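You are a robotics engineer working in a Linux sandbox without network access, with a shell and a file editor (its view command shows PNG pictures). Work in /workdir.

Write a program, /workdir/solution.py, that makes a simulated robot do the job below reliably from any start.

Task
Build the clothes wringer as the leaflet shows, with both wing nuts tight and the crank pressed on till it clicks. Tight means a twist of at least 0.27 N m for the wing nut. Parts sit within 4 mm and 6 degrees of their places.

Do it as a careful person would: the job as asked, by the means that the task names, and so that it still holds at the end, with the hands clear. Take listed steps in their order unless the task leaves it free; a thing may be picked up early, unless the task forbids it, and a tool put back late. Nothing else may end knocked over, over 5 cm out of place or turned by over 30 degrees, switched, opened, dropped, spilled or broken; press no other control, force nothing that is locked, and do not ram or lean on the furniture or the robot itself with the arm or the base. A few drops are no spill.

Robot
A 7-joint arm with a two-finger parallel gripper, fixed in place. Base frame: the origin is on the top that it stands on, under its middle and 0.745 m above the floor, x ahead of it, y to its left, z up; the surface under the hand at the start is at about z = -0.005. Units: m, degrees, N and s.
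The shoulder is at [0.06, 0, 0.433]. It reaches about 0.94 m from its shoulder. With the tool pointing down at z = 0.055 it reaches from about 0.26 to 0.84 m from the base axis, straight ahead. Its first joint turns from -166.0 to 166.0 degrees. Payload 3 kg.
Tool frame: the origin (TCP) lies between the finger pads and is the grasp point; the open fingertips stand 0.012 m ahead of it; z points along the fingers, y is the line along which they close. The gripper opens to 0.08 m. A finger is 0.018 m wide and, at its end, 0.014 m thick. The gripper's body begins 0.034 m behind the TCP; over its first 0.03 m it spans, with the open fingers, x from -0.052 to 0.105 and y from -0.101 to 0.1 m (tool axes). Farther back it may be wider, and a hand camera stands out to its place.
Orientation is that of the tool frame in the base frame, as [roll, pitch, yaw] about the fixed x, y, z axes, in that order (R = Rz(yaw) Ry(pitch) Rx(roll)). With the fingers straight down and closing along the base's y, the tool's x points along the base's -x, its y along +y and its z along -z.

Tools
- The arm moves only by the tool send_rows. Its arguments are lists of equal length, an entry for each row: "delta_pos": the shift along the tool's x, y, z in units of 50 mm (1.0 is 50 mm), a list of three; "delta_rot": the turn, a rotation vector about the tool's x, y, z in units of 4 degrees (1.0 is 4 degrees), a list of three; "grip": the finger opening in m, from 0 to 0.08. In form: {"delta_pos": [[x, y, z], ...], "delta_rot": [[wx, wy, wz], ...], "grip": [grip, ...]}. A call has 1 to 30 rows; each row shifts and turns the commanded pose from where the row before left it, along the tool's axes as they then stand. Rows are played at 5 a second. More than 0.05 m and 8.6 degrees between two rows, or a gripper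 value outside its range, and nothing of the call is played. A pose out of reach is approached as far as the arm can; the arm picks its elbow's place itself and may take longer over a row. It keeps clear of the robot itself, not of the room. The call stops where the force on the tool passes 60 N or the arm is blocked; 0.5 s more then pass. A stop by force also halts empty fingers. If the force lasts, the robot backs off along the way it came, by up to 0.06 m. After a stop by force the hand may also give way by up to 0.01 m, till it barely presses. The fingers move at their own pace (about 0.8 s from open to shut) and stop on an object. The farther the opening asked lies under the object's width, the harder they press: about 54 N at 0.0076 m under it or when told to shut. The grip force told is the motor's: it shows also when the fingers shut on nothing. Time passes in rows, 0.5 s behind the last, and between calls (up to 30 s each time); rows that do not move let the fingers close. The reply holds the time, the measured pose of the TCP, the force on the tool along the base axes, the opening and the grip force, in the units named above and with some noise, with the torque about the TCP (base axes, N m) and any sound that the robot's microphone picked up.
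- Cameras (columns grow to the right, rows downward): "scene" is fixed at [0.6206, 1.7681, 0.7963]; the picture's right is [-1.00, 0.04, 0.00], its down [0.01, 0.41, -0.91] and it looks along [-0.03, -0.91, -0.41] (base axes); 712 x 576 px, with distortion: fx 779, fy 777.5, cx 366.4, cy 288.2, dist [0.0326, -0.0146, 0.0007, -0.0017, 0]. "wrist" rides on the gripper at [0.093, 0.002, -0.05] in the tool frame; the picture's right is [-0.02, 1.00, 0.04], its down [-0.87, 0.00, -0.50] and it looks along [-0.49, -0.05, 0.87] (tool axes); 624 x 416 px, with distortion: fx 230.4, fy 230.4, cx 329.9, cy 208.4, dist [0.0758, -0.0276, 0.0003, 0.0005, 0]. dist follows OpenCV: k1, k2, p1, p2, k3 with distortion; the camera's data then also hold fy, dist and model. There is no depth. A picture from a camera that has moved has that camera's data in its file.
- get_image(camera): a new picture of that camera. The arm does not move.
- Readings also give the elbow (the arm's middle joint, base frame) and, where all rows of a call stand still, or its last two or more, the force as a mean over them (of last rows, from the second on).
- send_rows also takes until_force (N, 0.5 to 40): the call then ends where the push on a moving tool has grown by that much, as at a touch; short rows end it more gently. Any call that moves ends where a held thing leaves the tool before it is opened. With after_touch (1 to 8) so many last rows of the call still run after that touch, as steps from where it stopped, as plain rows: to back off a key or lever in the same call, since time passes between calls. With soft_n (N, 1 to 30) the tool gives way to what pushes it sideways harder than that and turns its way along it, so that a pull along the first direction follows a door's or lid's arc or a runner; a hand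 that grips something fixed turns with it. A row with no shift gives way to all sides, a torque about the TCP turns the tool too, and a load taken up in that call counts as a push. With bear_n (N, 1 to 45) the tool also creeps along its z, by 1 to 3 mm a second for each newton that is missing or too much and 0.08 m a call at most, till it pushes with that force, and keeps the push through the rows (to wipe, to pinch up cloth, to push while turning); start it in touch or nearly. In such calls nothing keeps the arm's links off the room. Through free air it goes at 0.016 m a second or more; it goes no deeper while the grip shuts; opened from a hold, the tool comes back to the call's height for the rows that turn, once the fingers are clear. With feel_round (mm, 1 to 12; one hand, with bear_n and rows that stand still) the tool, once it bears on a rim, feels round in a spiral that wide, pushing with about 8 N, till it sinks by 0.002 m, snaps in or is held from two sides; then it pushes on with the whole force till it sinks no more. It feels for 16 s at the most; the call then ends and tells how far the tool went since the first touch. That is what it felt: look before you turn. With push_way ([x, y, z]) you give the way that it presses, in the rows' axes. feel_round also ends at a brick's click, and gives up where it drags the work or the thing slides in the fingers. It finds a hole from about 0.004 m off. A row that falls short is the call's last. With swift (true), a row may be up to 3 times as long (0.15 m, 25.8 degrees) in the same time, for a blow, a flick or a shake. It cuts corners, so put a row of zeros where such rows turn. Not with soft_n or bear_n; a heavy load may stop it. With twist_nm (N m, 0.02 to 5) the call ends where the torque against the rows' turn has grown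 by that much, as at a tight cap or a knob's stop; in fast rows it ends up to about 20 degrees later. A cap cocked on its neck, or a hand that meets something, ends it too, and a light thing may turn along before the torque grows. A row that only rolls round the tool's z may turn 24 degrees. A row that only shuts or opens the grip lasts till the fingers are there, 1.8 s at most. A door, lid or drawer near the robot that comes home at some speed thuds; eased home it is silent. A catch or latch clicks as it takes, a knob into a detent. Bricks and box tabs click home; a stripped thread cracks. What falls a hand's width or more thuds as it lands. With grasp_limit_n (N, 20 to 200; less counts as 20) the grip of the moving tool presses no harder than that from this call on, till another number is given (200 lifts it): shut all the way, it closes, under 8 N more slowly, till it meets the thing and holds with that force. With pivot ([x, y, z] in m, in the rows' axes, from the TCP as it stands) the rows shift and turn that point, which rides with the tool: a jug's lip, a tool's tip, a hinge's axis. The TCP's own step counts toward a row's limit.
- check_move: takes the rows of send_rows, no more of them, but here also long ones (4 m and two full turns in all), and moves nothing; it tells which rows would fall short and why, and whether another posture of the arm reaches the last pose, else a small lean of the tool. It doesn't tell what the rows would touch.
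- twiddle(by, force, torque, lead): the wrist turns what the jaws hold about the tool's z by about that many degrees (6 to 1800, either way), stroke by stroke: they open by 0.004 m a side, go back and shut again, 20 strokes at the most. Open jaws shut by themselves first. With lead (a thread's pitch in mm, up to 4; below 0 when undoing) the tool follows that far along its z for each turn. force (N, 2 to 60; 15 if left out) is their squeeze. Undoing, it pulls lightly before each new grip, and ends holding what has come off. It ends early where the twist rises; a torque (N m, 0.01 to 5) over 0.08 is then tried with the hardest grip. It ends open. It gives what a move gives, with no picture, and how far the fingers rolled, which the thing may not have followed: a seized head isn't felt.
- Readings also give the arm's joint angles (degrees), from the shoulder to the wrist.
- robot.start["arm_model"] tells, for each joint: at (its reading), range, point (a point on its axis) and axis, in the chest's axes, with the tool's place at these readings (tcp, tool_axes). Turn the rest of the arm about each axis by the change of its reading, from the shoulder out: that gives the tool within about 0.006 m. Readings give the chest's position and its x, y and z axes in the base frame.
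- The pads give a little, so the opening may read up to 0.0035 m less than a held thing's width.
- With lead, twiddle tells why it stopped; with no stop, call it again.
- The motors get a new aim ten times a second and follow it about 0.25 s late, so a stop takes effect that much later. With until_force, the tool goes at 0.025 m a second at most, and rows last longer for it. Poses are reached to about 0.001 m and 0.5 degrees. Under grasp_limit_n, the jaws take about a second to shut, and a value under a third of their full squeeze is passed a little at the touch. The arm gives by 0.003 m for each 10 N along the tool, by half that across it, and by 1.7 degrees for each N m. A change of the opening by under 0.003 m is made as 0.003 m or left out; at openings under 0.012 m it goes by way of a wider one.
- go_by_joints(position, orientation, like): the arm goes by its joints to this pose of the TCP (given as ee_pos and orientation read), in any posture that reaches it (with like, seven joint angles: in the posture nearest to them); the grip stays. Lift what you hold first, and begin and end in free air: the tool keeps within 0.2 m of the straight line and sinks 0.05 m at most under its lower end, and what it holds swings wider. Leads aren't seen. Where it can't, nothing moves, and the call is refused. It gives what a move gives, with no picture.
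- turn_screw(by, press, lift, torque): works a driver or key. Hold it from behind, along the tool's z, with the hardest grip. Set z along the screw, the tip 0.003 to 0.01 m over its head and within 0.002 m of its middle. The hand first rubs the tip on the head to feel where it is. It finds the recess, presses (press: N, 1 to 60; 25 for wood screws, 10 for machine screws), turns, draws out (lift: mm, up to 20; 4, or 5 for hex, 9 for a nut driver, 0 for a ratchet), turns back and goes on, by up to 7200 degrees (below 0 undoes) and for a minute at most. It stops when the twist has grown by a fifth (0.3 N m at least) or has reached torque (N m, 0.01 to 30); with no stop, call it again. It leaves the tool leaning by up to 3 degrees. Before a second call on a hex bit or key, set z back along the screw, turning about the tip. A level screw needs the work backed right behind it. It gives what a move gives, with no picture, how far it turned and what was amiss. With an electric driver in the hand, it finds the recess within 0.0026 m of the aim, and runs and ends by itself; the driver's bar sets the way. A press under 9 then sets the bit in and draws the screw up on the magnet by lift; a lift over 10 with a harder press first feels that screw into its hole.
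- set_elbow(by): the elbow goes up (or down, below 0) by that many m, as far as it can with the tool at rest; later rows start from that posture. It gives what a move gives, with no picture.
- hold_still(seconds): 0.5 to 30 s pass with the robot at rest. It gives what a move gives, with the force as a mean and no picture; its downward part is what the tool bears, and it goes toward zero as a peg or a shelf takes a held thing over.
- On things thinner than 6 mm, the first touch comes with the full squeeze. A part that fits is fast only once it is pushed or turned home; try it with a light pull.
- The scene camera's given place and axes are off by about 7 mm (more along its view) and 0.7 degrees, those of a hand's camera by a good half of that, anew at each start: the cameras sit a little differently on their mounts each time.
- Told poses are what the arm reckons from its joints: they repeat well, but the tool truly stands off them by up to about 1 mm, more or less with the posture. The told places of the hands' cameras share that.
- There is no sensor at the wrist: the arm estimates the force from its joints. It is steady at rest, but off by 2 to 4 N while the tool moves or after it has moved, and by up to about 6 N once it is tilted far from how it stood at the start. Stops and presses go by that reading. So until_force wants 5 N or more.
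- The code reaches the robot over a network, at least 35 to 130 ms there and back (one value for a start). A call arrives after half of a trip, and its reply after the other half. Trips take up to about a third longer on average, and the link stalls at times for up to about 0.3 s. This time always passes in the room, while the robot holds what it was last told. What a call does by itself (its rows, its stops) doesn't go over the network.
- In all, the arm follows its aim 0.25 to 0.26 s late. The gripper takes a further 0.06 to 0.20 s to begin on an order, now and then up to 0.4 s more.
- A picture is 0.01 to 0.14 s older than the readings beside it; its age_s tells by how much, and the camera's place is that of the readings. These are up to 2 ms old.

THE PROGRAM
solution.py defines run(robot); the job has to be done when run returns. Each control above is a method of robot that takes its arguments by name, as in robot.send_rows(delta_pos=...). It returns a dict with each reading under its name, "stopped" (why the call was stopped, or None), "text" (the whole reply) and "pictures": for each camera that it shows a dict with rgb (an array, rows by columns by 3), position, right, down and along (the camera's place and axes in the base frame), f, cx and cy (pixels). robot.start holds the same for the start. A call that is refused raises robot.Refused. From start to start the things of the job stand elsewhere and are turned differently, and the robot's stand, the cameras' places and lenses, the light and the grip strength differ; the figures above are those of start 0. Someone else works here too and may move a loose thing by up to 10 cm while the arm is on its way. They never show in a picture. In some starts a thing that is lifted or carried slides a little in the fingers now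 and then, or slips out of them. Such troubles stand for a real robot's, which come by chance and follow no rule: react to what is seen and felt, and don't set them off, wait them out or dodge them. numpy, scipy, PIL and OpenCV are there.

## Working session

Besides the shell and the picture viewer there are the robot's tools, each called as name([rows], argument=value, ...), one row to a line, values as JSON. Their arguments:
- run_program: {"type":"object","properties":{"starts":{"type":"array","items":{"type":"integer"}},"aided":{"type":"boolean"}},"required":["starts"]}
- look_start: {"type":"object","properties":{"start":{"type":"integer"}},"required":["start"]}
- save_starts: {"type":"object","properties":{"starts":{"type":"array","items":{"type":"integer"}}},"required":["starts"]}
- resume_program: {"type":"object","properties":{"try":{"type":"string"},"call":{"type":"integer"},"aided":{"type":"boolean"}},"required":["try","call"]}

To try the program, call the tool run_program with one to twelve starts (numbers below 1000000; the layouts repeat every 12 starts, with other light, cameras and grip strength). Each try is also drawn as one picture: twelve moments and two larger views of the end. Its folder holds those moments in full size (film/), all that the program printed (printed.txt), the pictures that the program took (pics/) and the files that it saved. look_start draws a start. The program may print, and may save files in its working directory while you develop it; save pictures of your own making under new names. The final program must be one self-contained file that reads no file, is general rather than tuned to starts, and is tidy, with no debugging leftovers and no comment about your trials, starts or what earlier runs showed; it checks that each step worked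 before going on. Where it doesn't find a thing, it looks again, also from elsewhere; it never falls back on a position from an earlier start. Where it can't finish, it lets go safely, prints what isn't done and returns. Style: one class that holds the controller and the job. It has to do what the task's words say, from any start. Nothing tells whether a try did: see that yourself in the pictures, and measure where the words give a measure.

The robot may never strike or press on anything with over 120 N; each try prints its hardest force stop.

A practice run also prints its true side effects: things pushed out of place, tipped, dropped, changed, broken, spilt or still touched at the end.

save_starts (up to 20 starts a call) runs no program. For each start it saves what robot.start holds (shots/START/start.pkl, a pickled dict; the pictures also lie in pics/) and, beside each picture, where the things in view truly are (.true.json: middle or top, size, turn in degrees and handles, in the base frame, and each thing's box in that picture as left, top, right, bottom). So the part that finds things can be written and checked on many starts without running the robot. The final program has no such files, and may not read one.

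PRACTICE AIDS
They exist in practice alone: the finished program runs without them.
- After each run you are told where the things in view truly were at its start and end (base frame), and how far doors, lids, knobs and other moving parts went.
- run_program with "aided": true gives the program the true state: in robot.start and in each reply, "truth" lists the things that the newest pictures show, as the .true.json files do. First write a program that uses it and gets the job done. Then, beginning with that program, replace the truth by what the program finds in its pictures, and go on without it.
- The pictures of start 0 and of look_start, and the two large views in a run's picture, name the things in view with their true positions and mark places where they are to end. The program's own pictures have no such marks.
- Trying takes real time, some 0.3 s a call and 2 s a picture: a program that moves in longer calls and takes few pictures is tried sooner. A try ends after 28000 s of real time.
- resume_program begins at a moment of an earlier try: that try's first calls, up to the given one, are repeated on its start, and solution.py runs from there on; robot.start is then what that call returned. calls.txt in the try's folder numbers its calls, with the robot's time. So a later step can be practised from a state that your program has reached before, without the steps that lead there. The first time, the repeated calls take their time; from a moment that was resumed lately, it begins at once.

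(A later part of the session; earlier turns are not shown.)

```bash
cd /workdir && cat src/d_find.py src/e_arm.py src/f_see.py
```

```text
def calibrate(views, frame, scale, lens, sigmas):
    """Fits the frame's pose, the kit's size and the true seat of the hand's camera to the frame and the pads."""
    spreads = np.r_[[20 * MM] * 3, np.radians([0.02, 0.02, 10]), [3 * MM] * 3, np.radians([0.25] * 3), 0.02]
    hold = np.diag(spreads ** -2.0)
    for sigma in sigmas:
        s, rows = solid(*frame_shape(), step=4, scale=scale), []
        for view in views:
            view.T = view.told @ lens
            whole = Record(**{**vars(view), "free": np.ones_like(view.free)})
            marks, along = pad_marks(view.opening)
            pads = edge_pixels(whole, apply(view.tool, marks), along @ view.tool[:3, :3].T)
            for seen, faint, fixed in ((outline(s, frame, view), 12, 1), (pads, 30, 0)):
                if len(seen[0]):
                    e = edge_terms(view, *seen, sigma, faint)
                    arm, sight, axes = e.points - frame[:3, 3], e.points - view.T[:3, 3], view.T[:3, :3]
                    rows.append((np.c_[e.gain * fixed, np.cross(arm, e.gain) * fixed, -e.gain @ axes,
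                                       -np.cross(sight, e.gain) @ axes, np.sum(arm * e.gain, 1) * fixed],
                                 e.place, e.trust))
        J, place, trust = (np.vstack(column) for column in zip(*rows))
        gone = np.r_[0, 0, 0, rotvec(swing(EZ, frame[:3, 2])), lens[:3, 3], rotvec(lens), 0]
        x = np.zeros(13)
        for _ in range(6):
            weight, offset = match_steps(place, trust, J @ x, sigma)
            weight = weight / sigma ** 2
            x = np.linalg.solve((J.T * weight) @ J + hold, J.T @ (weight * offset) - hold @ gone)
        frame = shift(x[:3]) @ about(frame[:3, 3], pose(rotation(x[3:6]), 0)) @ frame
        lens, scale = lens @ pose(rotation(x[9:12]), x[6:9]), scale * (1 + x[12])
    for view in views:
        view.T = view.told @ lens
    return frame, scale, lens


def views_of(place, radius, views, count=5):
    """The nearest views that show most of a ball."""
    rim = place + np.array([EX, EY, -EX, -EY, 0 * EZ]) * min(radius * 0.7, 0.025)
    shown = [v for v in views if in_sight(v, project(v, rim)).sum() >= 4 and norm(v.T[:3, 3] - place) < 0.35 + 2 * radius]
    return sorted(shown, key=lambda v: norm(v.T[:3, 3] - place))[:count]


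def polish(s, starts, views, others):
    """The best supported pose reached from the given ones, also by tipping the best of them this way and that."""
    def fitted(T):
        T = refine(s, T, views, (2.5, 2, 1.5, 1, 0.7), others)
        return support(s, T, views, others), T

    best = max(map(fitted, starts), key=lambda found: found[0])
    for _ in range(3):
        T = best[1]
        arms = np.ptp(s.corners, axis=0)
        tipped = [T @ about(s.middle, turn(axis, sign * min(16, 0.9 / np.delete(arms, k).max())))
                  for k, axis in enumerate(np.eye(3)) for sign in SIDES]
        other = max(map(fitted, tipped), key=lambda found: found[0])
        settled, best = other[0] < best[0] + 0.015, max(best, other, key=lambda found: found[0])
        if settled:
            break
    return best


def resting(s, down):
    """The pose of a solid that lies over the origin with the given direction down."""
    T = swing(down, -EZ)
    return shift(-np.r_[apply(T, s.middle)[:2], apply(T, s.corners)[:, 2].min()]) @ T


def rough_poses(kind, place, views, others, reach, floors):
    """Scored poses, best first, of a part that rests near a place on one of the floors (heights)."""
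    s, found = kind.solid, []
    step = 4 * MM if kind.large else 2 * MM
    shifts = grid(reach, step, floors)
    for down, period in kind.rests:
        lying = resting(s, down)
        for heading in range(0, period, 5 if kind.large else 12):
            T = shift(place * [1, 1, 0] + EZ * np.mean(floors)) @ turn(EZ, heading) @ lying
            found.append(best_shift(s, T, views, shifts - EZ * np.mean(floors), 3 if kind.large else 2, others, 40))
    return sorted(found, key=lambda f: -f[0])


def nearest_rest(kind, T):
    """The direction that would point down if the part lay in the rest that is nearest to its pose."""
    downs = [down for down, _ in kind.rests]
    if kind.tube or "roller" in kind.name:
        downs = [unit(-T[2, :3] * (np.abs(down) if down[2] else 1 - EZ)) for down in downs]
    return T[:3, :3] @ max(downs + [down * [-1, -1, 1] for down in downs], key=lambda down: -T[2, :3] @ down)


# Stances for looking over the table: x, y, z (mm, frame axes), the camera's heading and its added dip (degrees).
SURVEY = [(-110, -10, 220, 200, 25), (-290, -60, 200, 200, 0), (-320, -70, 220, 270, 5), (-20, -40, 220, 270, 10),
          (-70, -20, 220, 360, -10), (180, -130, 215, 380, 25), (360, -150, 140, 360, 15), (360, 30, 140, 360, 15),
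          (400, -60, 140, 270, 15), (240, 20, 150, 270, 15), (250, -170, 140, 270, 15), (370, -130, 140, 200, 15),
          (300, 20, 150, 190, 15)]
HEIGHTS = (0.05, 0.08, 0.11, 0.15, 0.19, 0.22, 0.25, 0.28, 0.32)  # at which the tool may cross the table


class WringerBuilder:
    """The arm's controller and the job."""

    def __init__(self, robot):
        self.robot = robot
        self.reply = self.tool = self.joints = self.opening = None
        self.note(robot.start)
        self.aim, self.grip = self.tool, min(self.opening, 0.08)
        model = robot.start["arm_model"]
        joints = np.array(model["point"]) + robot.start["chest position"]
        self.shoulder = joints[1]
        self.upper_arm, self.forearm = norm(joints[3] - joints[1]), norm(joints[4] - joints[3])
        wrist = np.array(model["tool_axes"]) @ (np.array(model["point"][4]) - model["tcp"])
        self.wrist_aside, self.wrist_back = norm(wrist[:2]), -wrist[2]
        self.forearm_bend = np.radians(angle(joints[4] - joints[3], model["axis"][4]))
        self.roll_middle = np.mean(model["range"][6])
        self.mount = inverse(self.tool) @ make_view(robot.start["pictures"]["wrist"]).told
        self.lens = np.eye(4)
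        self.grey = np.log(np.full(3, 128, np.float32))
        self.finger, self.palm = solid(*finger_shape(), step=3), solid(*palm_shape(self.mount[:3, 3]), step=12)
        self.parts, self.held, self.hold, self.frame = [], None, None, None
        self.scale = 1.0

    # ------------------------------------------------------------ the arm

    def note(self, reply):
        self.reply = reply
        self.tool = pose(Rotation.from_euler("xyz", reply["orientation"], degrees=True).as_matrix(), reply["ee_pos"])
        self.joints, self.opening = np.array(reply["joint angles"]), reply["opening"]
        return reply

    def posture(self, T):
        """The arm with its elbow up and the tool at T, for one pose or an array of them."""
        x, z = T[..., :3, 0], T[..., :3, 2]
        knuckle = T[..., :3, 3] - z * self.wrist_back - self.shoulder
        inward = unit(z * dot(knuckle, z)[..., None] - knuckle)
        span = knuckle + inward * self.wrist_aside
        length, out = np.sqrt(dot(span, span)), unit(span * [1, 1, 0])
        cosine = (length ** 2 + self.forearm ** 2 - self.upper_arm ** 2) / (2 * length * self.forearm)
        dip = (np.arccos(np.clip(cosine, -1, 1)) - np.arcsin(span[..., 2] / length) + self.forearm_bend)[..., None]
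        axis, level = out * np.cos(dip) - EZ * np.sin(dip), np.cross(EZ, out)
        roll = np.degrees(np.arctan2(dot(np.cross(inward, x), z), dot(inward, x))) - self.roll_middle
        return Record(wrist=span + self.shoulder, axis=axis, roll=(roll + 180) % 360 - 180,
                      bend=np.degrees(np.arcsin(dot(np.cross(axis, z), level))), aside=dot(z, level),
                      spare=self.upper_arm + self.forearm - length)

    def lean_and_heading(self, T):
        """A tool pose as a lean from straight down and a heading, counted the way that the last joint can turn."""
        lean = swing(-EZ, T[:3, 2])
        x = lean[:3, :3].T @ T[:3, 0]
        heading = np.degrees(np.arctan2(-x[1], -x[0]))
        out = T[:3, 3] - T[:3, 2] * self.wrist_back - self.shoulder
        near = np.degrees(np.arctan2(out[1], out[0])) - self.posture(T).roll - self.roll_middle
        return rotvec(lean), (heading - near + 180) % 360 - 180 + near

    def between(self, A, B, step, swivel):
        """Tool poses from A to B, at most step metres and swivel degrees apart, easing in and out."""
        (lean_a, heading_a), (lean_b, heading_b) = self.lean_and_heading(A), self.lean_and_heading(B)
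        sweep = abs(heading_b - heading_a) + np.degrees(norm(lean_b - lean_a))
        count = max(1, int(np.ceil(max(norm(B[:3, 3] - A[:3, 3]) / step, sweep / swivel))))
        pace = np.ones(count) if count < 3 else np.r_[0.4, np.ones(count), 0.4]
        return [pose(rotation(lean_a + (lean_b - lean_a) * u), A[:3, 3] + (B[:3, 3] - A[:3, 3]) * u)
                @ turn(EZ, heading_a + (heading_b - heading_a) * u) @ turn(EY, 180) for u in np.cumsum(pace) / pace.sum()]

    def play(self, poses, **options):
        """Sends the tool through the poses, one row each."""
        for first in range(0, len(poses), 30):
            batch = [rounded(T) for T in poses[first:first + 30]]
            rows = [inverse(a) @ b for a, b in zip([rounded(self.aim)] + batch, batch)]
            self.note(self.robot.send_rows(delta_pos=[(row[:3, 3] / 0.05).round(7).tolist() for row in rows],
                                           delta_rot=[(np.degrees(rotvec(row)) / 4).round(7).tolist() for row in rows],
                                           grip=[float(self.grip)] * len(rows), **options))
            self.aim = batch[-1]
            log("  play", len(rows), options or "", "at", self.where(), "err", (self.tool[:3, 3] - self.aim[:3, 3]) / MM, round(turn_between(self.tool, self.aim), 2), self.reply["ft_force"], "open", self.opening, "q", self.joints.round().tolist(), self.reply["stopped"] or "")  # DEV
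            if self.reply["stopped"]:
                self.aim = self.tool
                return False
        return True

    def move(self, *goals, step=0.04, swivel=8.0, rest=0):
        """Moves through free air by way of the given poses; tells whether the tool arrived."""
        poses = []
        for a, b in zip((self.aim,) + goals, goals):
            poses += self.between(a, b, step, swivel)
        self.play(poses + poses[-1:] * rest)
        miss = inverse(self.aim) @ self.tool
        share = 1.0 if norm(miss[:3, 3]) > 2 * MM or turn_between(miss, np.eye(4)) > 1 else 0.2 * (len(poses) > 3)
        self.aim = self.aim @ pose(rotation(rotvec(miss) * share), miss[:3, 3] * share)
        return norm(self.tool[:3, 3] - goals[-1][:3, 3]) < 6 * MM and turn_between(self.tool, goals[-1]) < 3

    def steer(self, goal, step=0.004, rest=1, **options):
        """A short move that also makes up for what the tool now stands off its aim."""
        return self.play((poses := self.between(self.aim, goal @ inverse(self.tool) @ self.aim, step, 3.0))
                         + poses[-1:] * rest, **options)

    def set_grip(self, opening, **options):
        self.grip = float(np.clip(opening, 0, 0.08))
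        self.play([self.aim] * 2, **options)

    def picture(self):
        """A new view from the hand's camera, which also tells the tool's pose more finely than the readings."""
        picture = self.robot.get_image(camera="wrist")["pictures"]["wrist"]
        view = make_view(picture)
        view.T, view.tool, view.opening = view.told @ self.lens, view.told @ inverse(self.mount), self.opening
        self.balance(view)
        view.id = keep_shot(picture, self)  # DEV
        return view

    def stance(self, x, y, z, heading, pitch=0.0):
        """A tool pose over the frame's point (mm): the camera looks along heading, and further down by pitch."""
        return self.frame @ at_mm(x, y, z) @ turn(EZ, heading) @ turn(EY, 180 + pitch)

    # ------------------------------------------------------------ finding things

    def spot(self, x, y, z):
        """A pose in the frame's axes, from mm at the kit's nominal size."""
        return self.frame @ shift(np.array([x, y, z]) * self.scale * MM)

    def set_scene(self):
        """Builds the solids of the kit and of all that stands still."""
        self.kinds = kit(self.scale, self.palm)
        self.stand = (solid(*frame_shape(), step=4, scale=self.scale), self.frame)
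        self.rests = (solid(*rests_shape(), step=4, scale=self.scale), self.frame)
        self.board = (solid([box(*BOARD_X, *BOARD_Y, -40, BOARD_TOP)], step=50, scale=self.scale), self.frame)
        self.table = (solid([box(-900, 900, -900, 900, -90, TABLE_TOP)], step=900, scale=self.scale), self.frame)
        self.fixed = [self.table, self.board, self.stand, self.rests, (solid(*robot_shape(), step=15), np.eye(4)),
                      (solid(*backdrop_shape(), step=15), self.frame)]
        self.floors = self.frame[2, 3] + np.array([TABLE_TOP, BOARD_TOP, 7.4]) * self.scale * MM

    def sight_frame(self, picture):
        """The frame's rough pose from the scene camera: the green thing on the table."""
        view, s = make_view(picture), solid(*frame_shape(), step=5)
        r, g, b = np.moveaxis(np.log(cv2.GaussianBlur(view.rgb.astype(np.float32), (0, 0), 1) + 8), 2, 0)
        _, _, stats, centres = cv2.connectedComponentsWithStats(((g - r > 0.3) & (g - b > 0.08)).astype(np.uint8))
        eye, found = view.T[:3, 3], []
        for k in np.argsort(-stats[1:, 4])[:30] + 1:
            ray = view.T[:3, :3] @ camera_rays(view, centres[k])[0]
            place = (eye + ray * (0.04 - eye[2]) / ray[2]) * [1, 1, 0.1]
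            if ray[2] < 0 and 0.25 < norm(place) < 0.85 and len(found) < 250:
                found += [best_shift(s, shift(place) @ turn(EZ, a), [view], grid(0.07, 0.005), 3, most=150)
                          for a in range(0, 360, 4)]
        if not found:
            return None
        return refine(s, max(found, key=lambda f: f[0])[1], [view], (5, 4, 3, 2, 1.3),
                      slack=(np.eye(3), (50, 50, 0.1, 0.02, 0.02, 30)))

    def find_frame(self):
        """Finds the frame, and with it the kit's size and the true seat of the hand's camera."""
        self.frame = self.sight_frame(self.robot.start["pictures"]["scene"])
        self.set_scene()
        self.move(self.stance(70, -10, 245, 180, -10), rest=1)
        views, s = [self.picture()], self.stand[0]
        rough = max((best_shift(s, self.frame @ turn(EZ, a), views, grid(0.06, 0.003, (-0.008, 0, 0.008)), 3, most=150)
                     for a in range(-8, 9, 2)), key=lambda f: f[0])[1]
        rough = refine(s, rough, views, (5, 4, 3, 2, 1.3), slack=(np.eye(3), (50, 50, 50, 0.02, 0.02, 30)))
        self.frame = raised(rough, self.frame[2, 3] - rough[2, 3])
        views += self.look_from(SURVEY)
        self.frame, self.scale, self.lens = calibrate(views[:7], rough, 1.0, self.lens, (12, 9, 7, 5, 4, 3, 2, 1.5))
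        for view in views:
            view.T = view.told @ self.lens
            self.balance(view)
        self.frame, self.scale, self.lens = calibrate(views, self.frame, self.scale, self.lens, (1.5, 1, 0.7, 0.6, 0.6))
        self.set_scene()
        log("frame", self.frame[:3, 3] / MM, self.scale, self.lens[:3, 3] / MM, support(*self.stand, views[:7]))  # DEV
        return views

    def look_from(self, stances):
        """Pictures from those of the stances that the arm can take."""
        return [self.picture() for stance in stances if self.travel(self.stance(*stance))]

    def balance(self, view):
        """Notes where the view shows the hand and the board, and the board's colour in it."""
        view.free = ~np.any([silhouette(view, s, T, 2) for s, T in self.hand(view.tool, view.opening)], axis=0)
        x, y = np.meshgrid(np.linspace(*BOARD_X, 80), np.linspace(*BOARD_Y, 30))
        pixels = project(view, apply(self.frame, np.stack([x, y, 0 * x], -1) * self.scale * MM))
        rim = np.vstack([pixels[0], pixels[:, -1], pixels[-1, ::-1], pixels[::-1, 0]])
        view.board = cv2.fillPoly(np.zeros(view.free.shape, np.uint8), [np.clip(rim, -1e6, 1e6).astype(np.int32)], 1)
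        shown = pixels[in_sight(view, pixels)]
        if len(shown) > 60:
            self.grey = np.log(np.median(sample(view.rgb, shown), axis=0) + 8).astype(np.float32)
        view.grey = self.grey

    def scenery(self, but=None):
        """All that can hide something: (solid, pose) pairs."""
        return [self.stand] + [(p.kind.solid, p.T) for p in self.parts if p is not but and p.T is not None]

    def likely_places(self, kind, views, others, count):
        """The places where the pictures agree most on something of the kind's colour that isn't known yet."""
        x, y = np.meshgrid(np.arange(-600, 620, 4.0), np.arange(-258, 260, 4.0))
        best = np.zeros(x.shape)
        for z in (8, 24) if kind.large else (0, 9, 17):
            points = apply(self.frame, np.stack([x, y, 0 * x + z], -1) * MM)
            votes, weights = np.zeros(x.shape), np.full(x.shape, 0.15)
            for view in views:
                pixels = project(view, points)
                weight = in_sight(view, pixels) * np.minimum(0.22 / np.linalg.norm(points - view.T[:3, 3], axis=2), 1) ** 3
                unknown = 1 - sample(covered(view, others).astype(np.uint8), pixels)
                votes += weight * unknown * sample(colour_map(view, kind.colour.split()[0]), pixels) / 255
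                weights += weight * (0.3 + 0.7 * unknown)
            open_table = ((y < 112) | (x > 170)) & (np.linalg.norm(points[..., :2], axis=2) > 0.21)
            near, wide = (ndimage.gaussian_filter((votes / weights) ** 2 * open_table, kind.solid.radius / MM / k,
                                                  mode="constant") for k in (12, 5))
            best = np.maximum(best, near - 0.8 * wide)
        peaks = np.argwhere((best == ndimage.maximum_filter(best, 5)) & (best > max(0.01, 0.15 * best.max())))
        return [points[i, j] for i, j in sorted(peaks, key=lambda p: -best[p[0], p[1]])[:count]]

    def merit(self, kind, T, views, others):
        """How well the edges and the colour in the pictures bear out a part of this kind at pose T."""
        s, inside, around = kind.solid, [], []
        for view in views:
            colour = colour_map(view, kind.colour) * ~covered(view, others)
            inside.append(colour[silhouette(view, s, T) & view.free])
            around.append(colour[silhouette(view, s, T, 7) & ~silhouette(view, s, T, 3) & view.free])
        fill, spill = (sum(c.sum(dtype=float) for c in cs) / 255 / (sum(map(len, cs)) + 1) for cs in (inside, around))
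        self.terms = (round(support(s, T, views, others), 2), round(float(fill), 2), round(float(spill), 2))  # DEV
        return support(s, T, views, others) * min(1, 0.3 + 2.5 * fill) + 0.25 * (fill - spill)

    def settle(self, kind, T, views, others):
        """Lays a part that is seen nearly flat on the table, the board or a batten exactly so, if that fits as well."""
        s = kind.solid
        down = nearest_rest(kind, T)
        flat, best = about(apply(T, s.middle), swing(down, -EZ)) @ T, (support(s, T, views, others) - 0.05, T)
        for floor, (under, _) in zip(self.floors, (self.table, self.board, self.rests)):
            laid = shift(EZ * (floor - apply(flat, s.corners)[:, 2].min())) @ flat
            if abs(laid[2, 3] - flat[2, 3]) < 7 * MM and angle(down, -EZ) < 25:
                laid = refine(s, laid, views, (2, 1.3, 0.9, 0.6), others, (np.eye(3), (9, 9, 0.1, 0.02, 0.02, 20)))
                local = apply(inverse(self.frame) @ laid, s.points)
                clear = min(distance(thing[0], local).min() for thing in (self.board, self.rests)) > -1.5 * MM
                if clear and distance(under, local).min() < 1.5 * MM:
                    best = max(best, (support(s, laid, views, others), laid), key=lambda found: found[0])
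        return best[1]

    def fit_at(self, kind, place, views, others):
        """The merit and pose of the best fit of a loose part near a place."""
        s, views = kind.solid, views_of(place, kind.solid.radius, views)
        if len(views) < 2:
            return 0.0, None
        reach = max(0.009, s.radius * (0.8 if kind.name == "crank" else 0.45))
        rough = rough_poses(kind, place, views[:4], others, reach, np.linspace(self.floors[0], self.floors[2], 5))
        T = polish(s, [T for _, T in rough[:6]], views, others + [self.board])[1]
        T = T if kind.large else self.settle(kind, T, views, others + [self.board])
        middle = apply(T, s.middle)
        inside = any(distance(other, apply(inverse(P), middle)[None])[0] < 0 for other, P in others + [self.rests])
        if inside or angle(nearest_rest(kind, T), -EZ) > 40:
            return 0.0, None
        return self.merit(kind, T, views, others), T

    def search(self, kind, views):
        """Finds the missing parts of a kind in the pictures, anywhere on the table."""
        others, count = self.scenery(), 3 if kind.large else 5 if kind.colour in ("red", "yellow") else 9
        found = [self.fit_at(kind, place, views, others) for place in self.likely_places(kind, views, others, count)]
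        found = sorted((f for f in found if f[0] > 0), key=lambda f: -f[0])
        self.found = list(found)  # DEV
        for part in self.parts:
            if part.kind is kind and part.T is None and found and found[0][0] > (0.58 if kind.large else 0.45):
                part.T = found[0][1]
                middle = apply(part.T, kind.solid.middle)
                found = [f for f in found if norm(apply(f[1], kind.solid.middle) - middle) > 13 * MM]
```

```bash
cd /workdir && cat src/g_plan.py src/h_act.py
```

```text
    # ------------------------------------------------------------ planning

    def hand(self, T, opening):
        """The palm and both fingers as (solid, pose) pairs."""
        out = shift(EY * opening / 2)
        return [(self.palm, T), (self.finger, T @ out), (self.finger, T @ np.diag([-1, -1, 1, 1]) @ out)]

    def obstacles(self, but=None):
        return self.fixed + self.scenery(but)[1:]

    def strain(self, T):
        """How awkward tool poses are for the arm; infinite where they can't be taken."""
        arm, lean = self.posture(T), np.degrees(np.arccos(np.clip(-T[..., 2, 2], -1, 1)))
        cost = (lean / 60 + 3 * above(np.abs(arm.roll), 130, 180) ** 2 + 6 * above(arm.bend, 25, -25) ** 2
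                + 2 * arm.aside ** 2 + 2 * above(arm.spare, 0.04, 0.005) ** 2)
        return np.where((lean < 72) & (arm.spare > 0.005) & (arm.spare < 0.42) & (arm.bend > -25), cost, np.inf)

    def crowding(self, T, opening, things):
        """How tight the hand stands among things; infinite where it touches them."""
        arm, cost = self.posture(T), 0.0
        if any(distance(s, apply(inverse(P), [arm.wrist, arm.wrist - 0.1 * arm.axis])).min() < 0.085 for s, P in self.fixed):
            return np.inf
        for piece, least, ample in zip(self.hand(T, opening), (2.5, 0.4, 0.4), (10, 4, 4)):
            for thing in things:
                room = gap(piece, thing, ample * MM) / MM
                if room < least:
                    return np.inf
                on_floor = piece[0] is self.finger and (thing is self.table or thing is self.board)
                cost += (0.1 if on_floor else 1.2) * ((ample - room) / (ample - least)) ** 2
        return cost

    def room(self, T):
        """How far the hand and what it holds keep from everything at tool pose T, up to the width of free air."""
        moving = self.hand(T, max(self.grip, self.opening))
        moving += [(self.held.kind.solid, T @ self.hold)] if self.held else []
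        return min(gap(piece, thing, FREE_AIR) for thing in self.obstacles(self.held) for piece in moving)

    def way_out(self, T):
        """The nearest pose in free air that the tool reaches from T in a straight line, or None."""
        least = min(self.room(T) - 0.5 * MM, 2 * MM)
        ahead, front = self.frame[:3, 0], -self.frame[:3, 1]
        for way in (backward(T), -T[:3, 2], unit(front + EZ / 3), unit(ahead + EZ / 3), unit(EZ / 3 - front)):
            for length in np.arange(0, 0.17, 0.005):
                room = self.room(P := shift(way * length) @ T)
                if room < least:
                    break
                if room >= FREE_AIR and all(self.room(raised(P, up)) > 6 * MM for up in np.arange(0.015, 0.21 - P[2, 3], 0.015)):
                    return P
        return None

    def route(self, start, end):
        """Poses that lead from one pose in free air to another: up as far as needed, across, and down."""
        ends = [[T] + [raised(T, height - T[2, 3]) for height in HEIGHTS if height > T[2, 3] + 0.01] for T in (start, end)]
        ways = sorted(([a, b] for a in ends[0] for b in ends[1]), key=lambda way: way[0][2, 3] + way[1][2, 3])
        for by_front in (False, True):
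            for way in ways:
                if by_front:
                    heading = np.mean([self.lean_and_heading(T)[1] for T in way])
                    front = shift(np.r_[self.spot(170, -140, 0)[:2, 3], max(T[2, 3] for T in way)])
                    way.insert(1, front @ turn(EZ, heading) @ turn(EY, 180))
                poses = [T for a, b in zip(way, way[1:]) for T in self.between(a, b, 0.02, 10)]
                arm = self.posture(np.array(poses))
                if arm.spare.min() > 0.002 and arm.bend.min() > min(0, arm.bend[0] - 5, arm.bend[-1] - 5) and all(
                        self.room(T) > FREE_AIR - MM for first in (2, 0, 3, 1) for T in poses[first::4]):
                    return way
        return None

    def travel(self, goal):
        """Goes to a tool pose, over and around things and feeling its way in; tells whether the tool arrived."""
        start, end = self.way_out(self.aim), self.way_out(goal)
        way = None if start is None or end is None else self.route(start, end)
        log("travel", apply(inverse(self.frame), goal[:3, 3]) / MM, way and [int(T[2, 3] / MM) for T in way], start is None, end is None)  # DEV
        if way is None:
            return False
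        way = [start] + way + [end]
        way = [b for a, b in zip([self.aim] + way, way) if not np.allclose(a, b)] or [end]
        return self.move(*way, rest=1) and (np.allclose(end, goal) or self.steer(goal, step=0.005, until_force=12))

    def seat_goals(self, seat):
        """Where a part may be let go for a seat: in it, or a little above, from where it slides home."""
        return [Record(T=about(raised(T, drop * MM)[:3, 3], turn(self.frame[:3, 0], tilt)) @ raised(T, drop * MM),
                       seat=seat, drop=drop * MM, cost=drop / 6 + abs(tilt) / 8)
                for T in lookalikes(self.kinds[seat.name], seat.T) for drop in seat.drops for tilt in seat.tilts]

    def berths(self, part, things):
        """Poses in which a part can rest on free places of the board."""
        kind, s = part.kind, part.kind.solid
        points = np.array([self.spot(x, y, BOARD_TOP)[:3, 3] for x in range(-340, 380, 20) for y in range(-180, 60, 20)])
        room = np.min([distance(other, apply(inverse(P), points + EZ * 5 * MM)) for other, P in things[2:]], axis=0)
        beside = distance(self.stand[0], apply(inverse(self.frame), points))
        costs = (4 * above(room, 0.08, 0) ** 2 + 2 * above(beside, 0.13, 0.05) + np.linalg.norm(points - part.T[:3, 3], axis=1)
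                 + 6 * np.abs(np.linalg.norm(points, axis=1) - 0.6))
        chosen, found = [], []
        for k in np.argsort(costs):
            if len(chosen) < 3 + 3 * kind.large and all(norm(points[k] - points[other]) > 0.07 for other in chosen):
                chosen.append(k)
                found += [(costs[k] + 3 * (down[2] > -0.9), T) for down, period in kind.rests for heading in range(0, period, 30)
                          if all(gap((s, T := shift(points[k]) @ turn(EZ, heading) @ resting(s, down)), thing, 0.01) >= 0.01
                                 for thing in things[2:])]
        return found

    def berth_goals(self, kind, T, cost):
        """Where a part may be let go to rest at T: there, or tipped so little that it settles there."""
        s = kind.solid
        floor = apply(T, s.corners)[:, 2].min()
        tilts = (0,) if kind.large or T[2, 2] < 0.99 else (0, 8, -8) if s.half[2] > 0.02 else (0, 9, -9, 18, -18)
        tipped = [(P @ turn(axis, tilt), tilt) for P in lookalikes(kind, T) for tilt in tilts
                  for axis in (EY, EX)[:2 if tilt and not kind.tube else 1]]
        return [Record(T=raised(P, floor - apply(P, s.corners)[:, 2].min()), rest=T, seat=None, drop=0.0,
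                       cost=cost + abs(tilt) / 8) for P, tilt in tipped]

    def appraise(self, part, grasp, option, things):
        """What the tightness of taking or letting go a part by a grasp adds to the cost; notes the best opening."""
        T = option.T @ grasp.G
        shut = self.crowding(T, grasp.width, things)
        if shut == np.inf or hasattr(option, "seat"):
            return shut if shut == np.inf else (shut + self.crowding(T, grasp.width + LET_GO, things)) / 2
        cost, option.opening = min((extra + self.crowding(T, grasp.width + more, things), grasp.width + more)
                                   for more, extra in ((12 * MM, 0), (6 * MM, 0.5)))
        return shut + cost

    def plan(self, part, goals, things, berths=()):
        """The first move on the cheapest way to bring a part to one of the goals, if need be by way of berths.

        Places and grasps are the nodes of a graph; its edges are checked for room only once they lie on the best path.
        """
        kind = part.kind
        grasps = [Record(G=inverse(self.hold), width=self.opening, cost=0, fits=True)] if self.held else kind.grasps
        takes = [[Record(T=P, cost=5) for P in lookalikes(kind, T)] for T in [part.T] + [T for _, T in berths]] + [[]]
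        puts = [[]] + [self.berth_goals(kind, T, cost) for cost, T in berths] + [goals]
        end, holds, edges = len(puts) - 1, np.array([grasp.G for grasp in grasps]), {}
        for place in range(end + 1):
            for options, way in ((takes[place], 1), (puts[place], -1)):
                tools = np.array([option.T for option in options]).reshape(-1, 1, 4, 4) @ holds
                lowest = (tools[..., 2, :3] @ self.palm.corners.T).min(-1) + tools[..., 2, 3]
                costs = np.where(lowest > self.floors[int(0 < place < end)] + 2 * MM, self.strain(tools), np.inf)
                for k, g in np.argwhere((costs < np.inf) & [grasp.fits or not (place == end and goals[0].seat) for grasp in grasps]):
                    cost = costs[k, g] + options[k].cost + (grasps[g].cost if way > 0 else 0.1)
                    edges.setdefault((place, end + 1 + g)[::way], []).append([cost, False, options[k]])
        if self.held:
            edges[0, end + 1] = [[1, True, Record(T=None, opening=None)]]
        weights = np.zeros((end + 1 + len(grasps),) * 2)
        for edge, options in edges.items():
            options.sort(key=lambda option: option[0])
            weights[edge] = options[0][0]
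        weights = csr_matrix(weights)
        while True:
            costs, before = dijkstra(weights, indices=0, return_predecessors=True)
            if costs[end] == np.inf:
                return None
            nodes = [end]
            while nodes[0]:
                nodes.insert(0, before[nodes[0]])
            path = list(zip(nodes, nodes[1:]))
            edge = next((edge for edge in path[:1] + path[:0:-1] if not edges[edge][0][1]), None)
            if edge is None:
                take, put = (edges[edge][0][2] for edge in path[:2])
                return Record(part=part, cost=costs[end], grasp=grasps[nodes[1] - end - 1], T=take.T,
                              opening=take.opening, goal=put, moves=len(path) // 2)
            cost, _, option = edges[edge][0]
            option = Record(**vars(option))
            edges[edge][0] = [cost + self.appraise(part, grasps[max(edge) - end - 1], option, things), True, option]
            edges[edge].sort(key=lambda option: option[0])
            weights[edge] = edges[edge][0][0]

    def plan_step(self, seat):
        """The best next move for a seat, with any of the loose parts of its kind that have been seen."""
        loose = [part for part in self.parts if part.kind.name == seat.name and not part.seat and part.T is not None]
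        goals, plans = self.seat_goals(seat), []
        for roundabout in (False, True):
            for part in loose:
                things = self.obstacles(part)
                plans.append(self.plan(part, goals, things, self.berths(part, things) if roundabout else ()))
            best = min(filter(None, plans), key=lambda plan: plan.cost, default=None)
            if best and best.cost < 20:
                break
        return best

    def seats(self):
        """The leaflet's steps: each part's place, how far above it the part meets its guides, and how to let go."""
        def seat(name, T, entry, drops=(0,), tilts=(0,), out=EZ):
            return Record(name=name, T=T, entry=entry * self.scale * MM, drops=drops, tilts=tilts, out=out)

        axle, along = SILL_TOP + 12.6 + SHAFT_RADIUS, turn(EY, 90)
        block, washer = SILL_TOP + 61.6, POST_TOP + BAR_THICK
        ends, studs = [(s * POST_X, 0) for s in SIDES], [(s * POST_X, -s * STUD_Y) for s in SIDES]
        return ([seat("pan", self.spot(0, 0, 10.2), 4)]
                + [seat("fork", self.spot(*xy, SILL_TOP), POST_TOP - SILL_TOP, range(0, 40, 3)) for xy in ends]
                + [seat("drive roller", self.spot(0, 0, axle) @ along, block - axle + SHAFT_RADIUS),
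                   seat("top roller", self.spot(0, 0, axle + 2 * ROLLER_RADIUS) @ along, 10)]
                + [seat("block", self.spot(*xy, block), POST_TOP - block, range(0, 30, 2)) for xy in ends]
                + [seat("spring", self.spot(*xy, block + 14.3), 9.5, (0, 1.5, 3)) for xy in ends]
                + [seat("bar", self.spot(0, 0, POST_TOP), STUD_TOP - POST_TOP)]
                + [seat("washer", self.spot(*xy, washer), STUD_TOP - washer, (1, 3, 5, 7)) for xy in studs]
                + [seat("nut", self.spot(*xy, STUD_TOP - 7.2), 7.2) for xy in studs]
                + [seat("shelf", self.spot(0, PIN_Y, PIN_FOOT), PIN_TOP - PIN_FOOT, (21,), range(14, 42, 2))]
                + [seat("guide", self.spot(s * PIN_X, PIN_Y, PIN_FOOT + 8.4), PIN_TOP - PIN_FOOT - 8.4, (0, 2, 4, 6))
                   for s in SIDES]
                + [seat("crank", self.spot(DRIVE_END - 16, 0, axle) @ along, 16, out=self.frame[:3, 0])])

    # ------------------------------------------------------------ taking and setting down

    def inspect(self, plan):
        """Looks at a part from close by on the way to its grasp; tells whether it lies where the plan has it."""
        part, s = plan.part, plan.part.kind.solid
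        at = plan.T @ plan.grasp.G
        top = apply(part.T, s.corners)[:, 2].max()
        hover = shift(backward(at) * (top - at[2, 3] + 32 * MM)) @ at
        upright = pose(swing(at[:3, 2], -EZ)[:3, :3] @ at[:3, :3], np.r_[at[:2, 3], top + 55 * MM])
        first = [raised(T, up * MM) @ at_mm(-back, 0, 0) for up in (0, 30, 70, 110) for back in (60, 30)
                 for T in (upright, raised(hover, 20 * MM))]
        self.grip = min(plan.opening, 0.08)
        first = next((T for T in first if self.strain(T) < 9 and self.room(T) >= FREE_AIR), raised(hover, 0.05))
        views = [self.picture() for T in (first, hover) if self.travel(T)]
        if not views:
            return False
        others = self.scenery(part) + [self.board]
        T = self.settle(part.kind, refine(s, plan.T, views, (4, 3, 2, 1.3, 0.9, 0.6), others, (np.eye(3), (3, 3, 2, 4, 4, 6))),
                        views, others)
        T = unspun(part.kind, T, plan.T)
        merit = self.merit(part.kind, T, views, others[:-1])
        log("inspect", part.kind.name, "merit", round(merit, 2), self.terms, "moved", (T - plan.T)[:3, 3] / MM, round(turn_between(T, plan.T), 1), true_error(self, part.kind, T))  # DEV
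        show(self, views, part.kind, T)  # DEV
        if merit < 0.4:
            part.T = None
            return False
        still = norm((T - plan.T)[:3, 3]) < 3 * MM and turn_between(T, plan.T) < 6
        part.T = plan.T = T
        return still and norm((self.tool - hover)[:3, 3]) < 0.01

    def take(self, plan):
        """Grasps a part from over it and lifts it; tells whether it is in the hand."""
        part, grasp = plan.part, plan.grasp
        at = plan.T @ grasp.G
        start = self.aim
        self.steer(shift(backward(at) * (self.tool[2, 3] - at[2, 3] - 12 * MM)) @ at, step=0.008, rest=0)
        if not (self.steer(shift(backward(at) * 3 * MM) @ at, step=0.005, until_force=9) and
                self.steer(at, until_force=9) or norm((self.tool - at)[:3, 3]) < 2.5 * MM):
            self.steer(start, step=0.01)
            return False
        self.set_grip(0, grasp_limit_n=30 if part.kind.name == "pan" else 200)
        slip = inverse(self.tool) @ at
        self.held, self.hold = part, pose(rotation(rotvec(slip) * EY), slip[:3, 3] * [1, 0, 1]) @ inverse(grasp.G)
        log("took", part.kind.name, "width", round(grasp.width / MM, 1), self.opening / MM, slip[:3, 3] / MM, self.reply["grip_force"])  # DEV
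        if abs(self.opening - grasp.width) > 4.5 * MM:
            self.held = None
            self.set_grip(plan.opening)
            self.steer(start, step=0.01)
            return False
        self.steer(raised(self.tool, 0.025), step=0.008, rest=0)
        return True

    def check_hold(self):
        """Looks at the part in the hand and notes how it now sits there; tells whether it is still there."""
        view, s = self.picture(), self.held.kind.solid
        view.free = ~np.any([silhouette(view, *piece, 2) for piece in self.hand(view.tool, self.opening)[:1]], axis=0)
        others = self.hand(view.tool, self.opening)[1:] + self.scenery(self.held)
        T = refine(s, view.tool @ self.hold, [view], (3, 2, 1.3, 0.9, 0.6), others, (view.tool, (0.1, 0.1, 0.2, 0.3, 1, 0.3)))
        log("hold", self.held.kind.name, (inverse(view.tool) @ T - self.hold)[:3, 3] / MM, np.degrees(rotvec(inverse(view.tool) @ T @ inverse(self.hold))), round(support(s, view.tool @ self.hold, [view], others), 2), round(support(s, T, [view], others), 2), true_error(self, self.held.kind, view.tool @ self.hold), true_error(self, self.held.kind, T))  # DEV
        show(self, [view], self.held.kind, T)  # DEV
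        self.hold = unspun(self.held.kind, inverse(view.tool) @ T, self.hold)
        return self.opening > 5 * MM

    def let_go(self):
        """Opens the fingers a little and draws them off upward."""
        self.held.T, self.held = self.tool @ self.hold, None
        self.set_grip(self.opening + LET_GO + MM)
        away = self.way_out(self.aim)
        self.steer(self.aim @ at_mm(0, 0, -35) if away is None else away, step=0.006)

    def insert(self, goal):
        """Lowers the held part along its guides to the goal; tells whether it got there."""
        seat, end = goal.seat, goal.T
        out = seat.out if seat else EZ
        mouth = shift(out * (seat.entry - goal.drop if seat else 0)) @ end
        if not self.travel(shift(out * 14 * MM) @ mouth @ inverse(self.hold)) or not self.check_hold():
            return False
        grasp = inverse(self.hold)
        for up in (7, 3):
            self.steer(shift(out * up * MM) @ mouth @ grasp)
        self.goal = goal; checkpoint(self, 'mouth')  # DEV
        self.steer(shift(-out * MM * (goal.drop == 0)) @ end @ grasp, step=0.003, until_force=7)
        left = (self.tool @ self.hold - end)[:3, 3] @ out
        log("left", left / MM, true_error(self, self.held.kind, self.tool @ self.hold))  # DEV
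        show(self, [self.picture()], self.held.kind, self.tool @ self.hold)  # DEV
        return True

    def fit(self, seat):
        """Does one step of the leaflet."""
        for attempt in range(5):
            plan = self.plan_step(seat)
            if not plan:
                log("NO PLAN", seat.name)  # DEV
                return False
            log("plan", seat.name, describe(self, plan))  # DEV
            if self.inspect(plan) and self.take(plan):
                if not self.insert(plan.goal):
                    return False
                if seat.name == "crank" and plan.goal.seat:
                    return True
                self.let_go()
                plan.part.T, plan.part.seat = (seat.T, seat) if plan.goal.seat else (plan.goal.rest, None)
                show(self, [self.picture()], plan.part.kind, plan.part.T)  # DEV
                log("SEATED", seat.name, true_error(self, plan.part.kind, plan.part.T))  # DEV
                if plan.goal.seat:
                    return True
        return False
```

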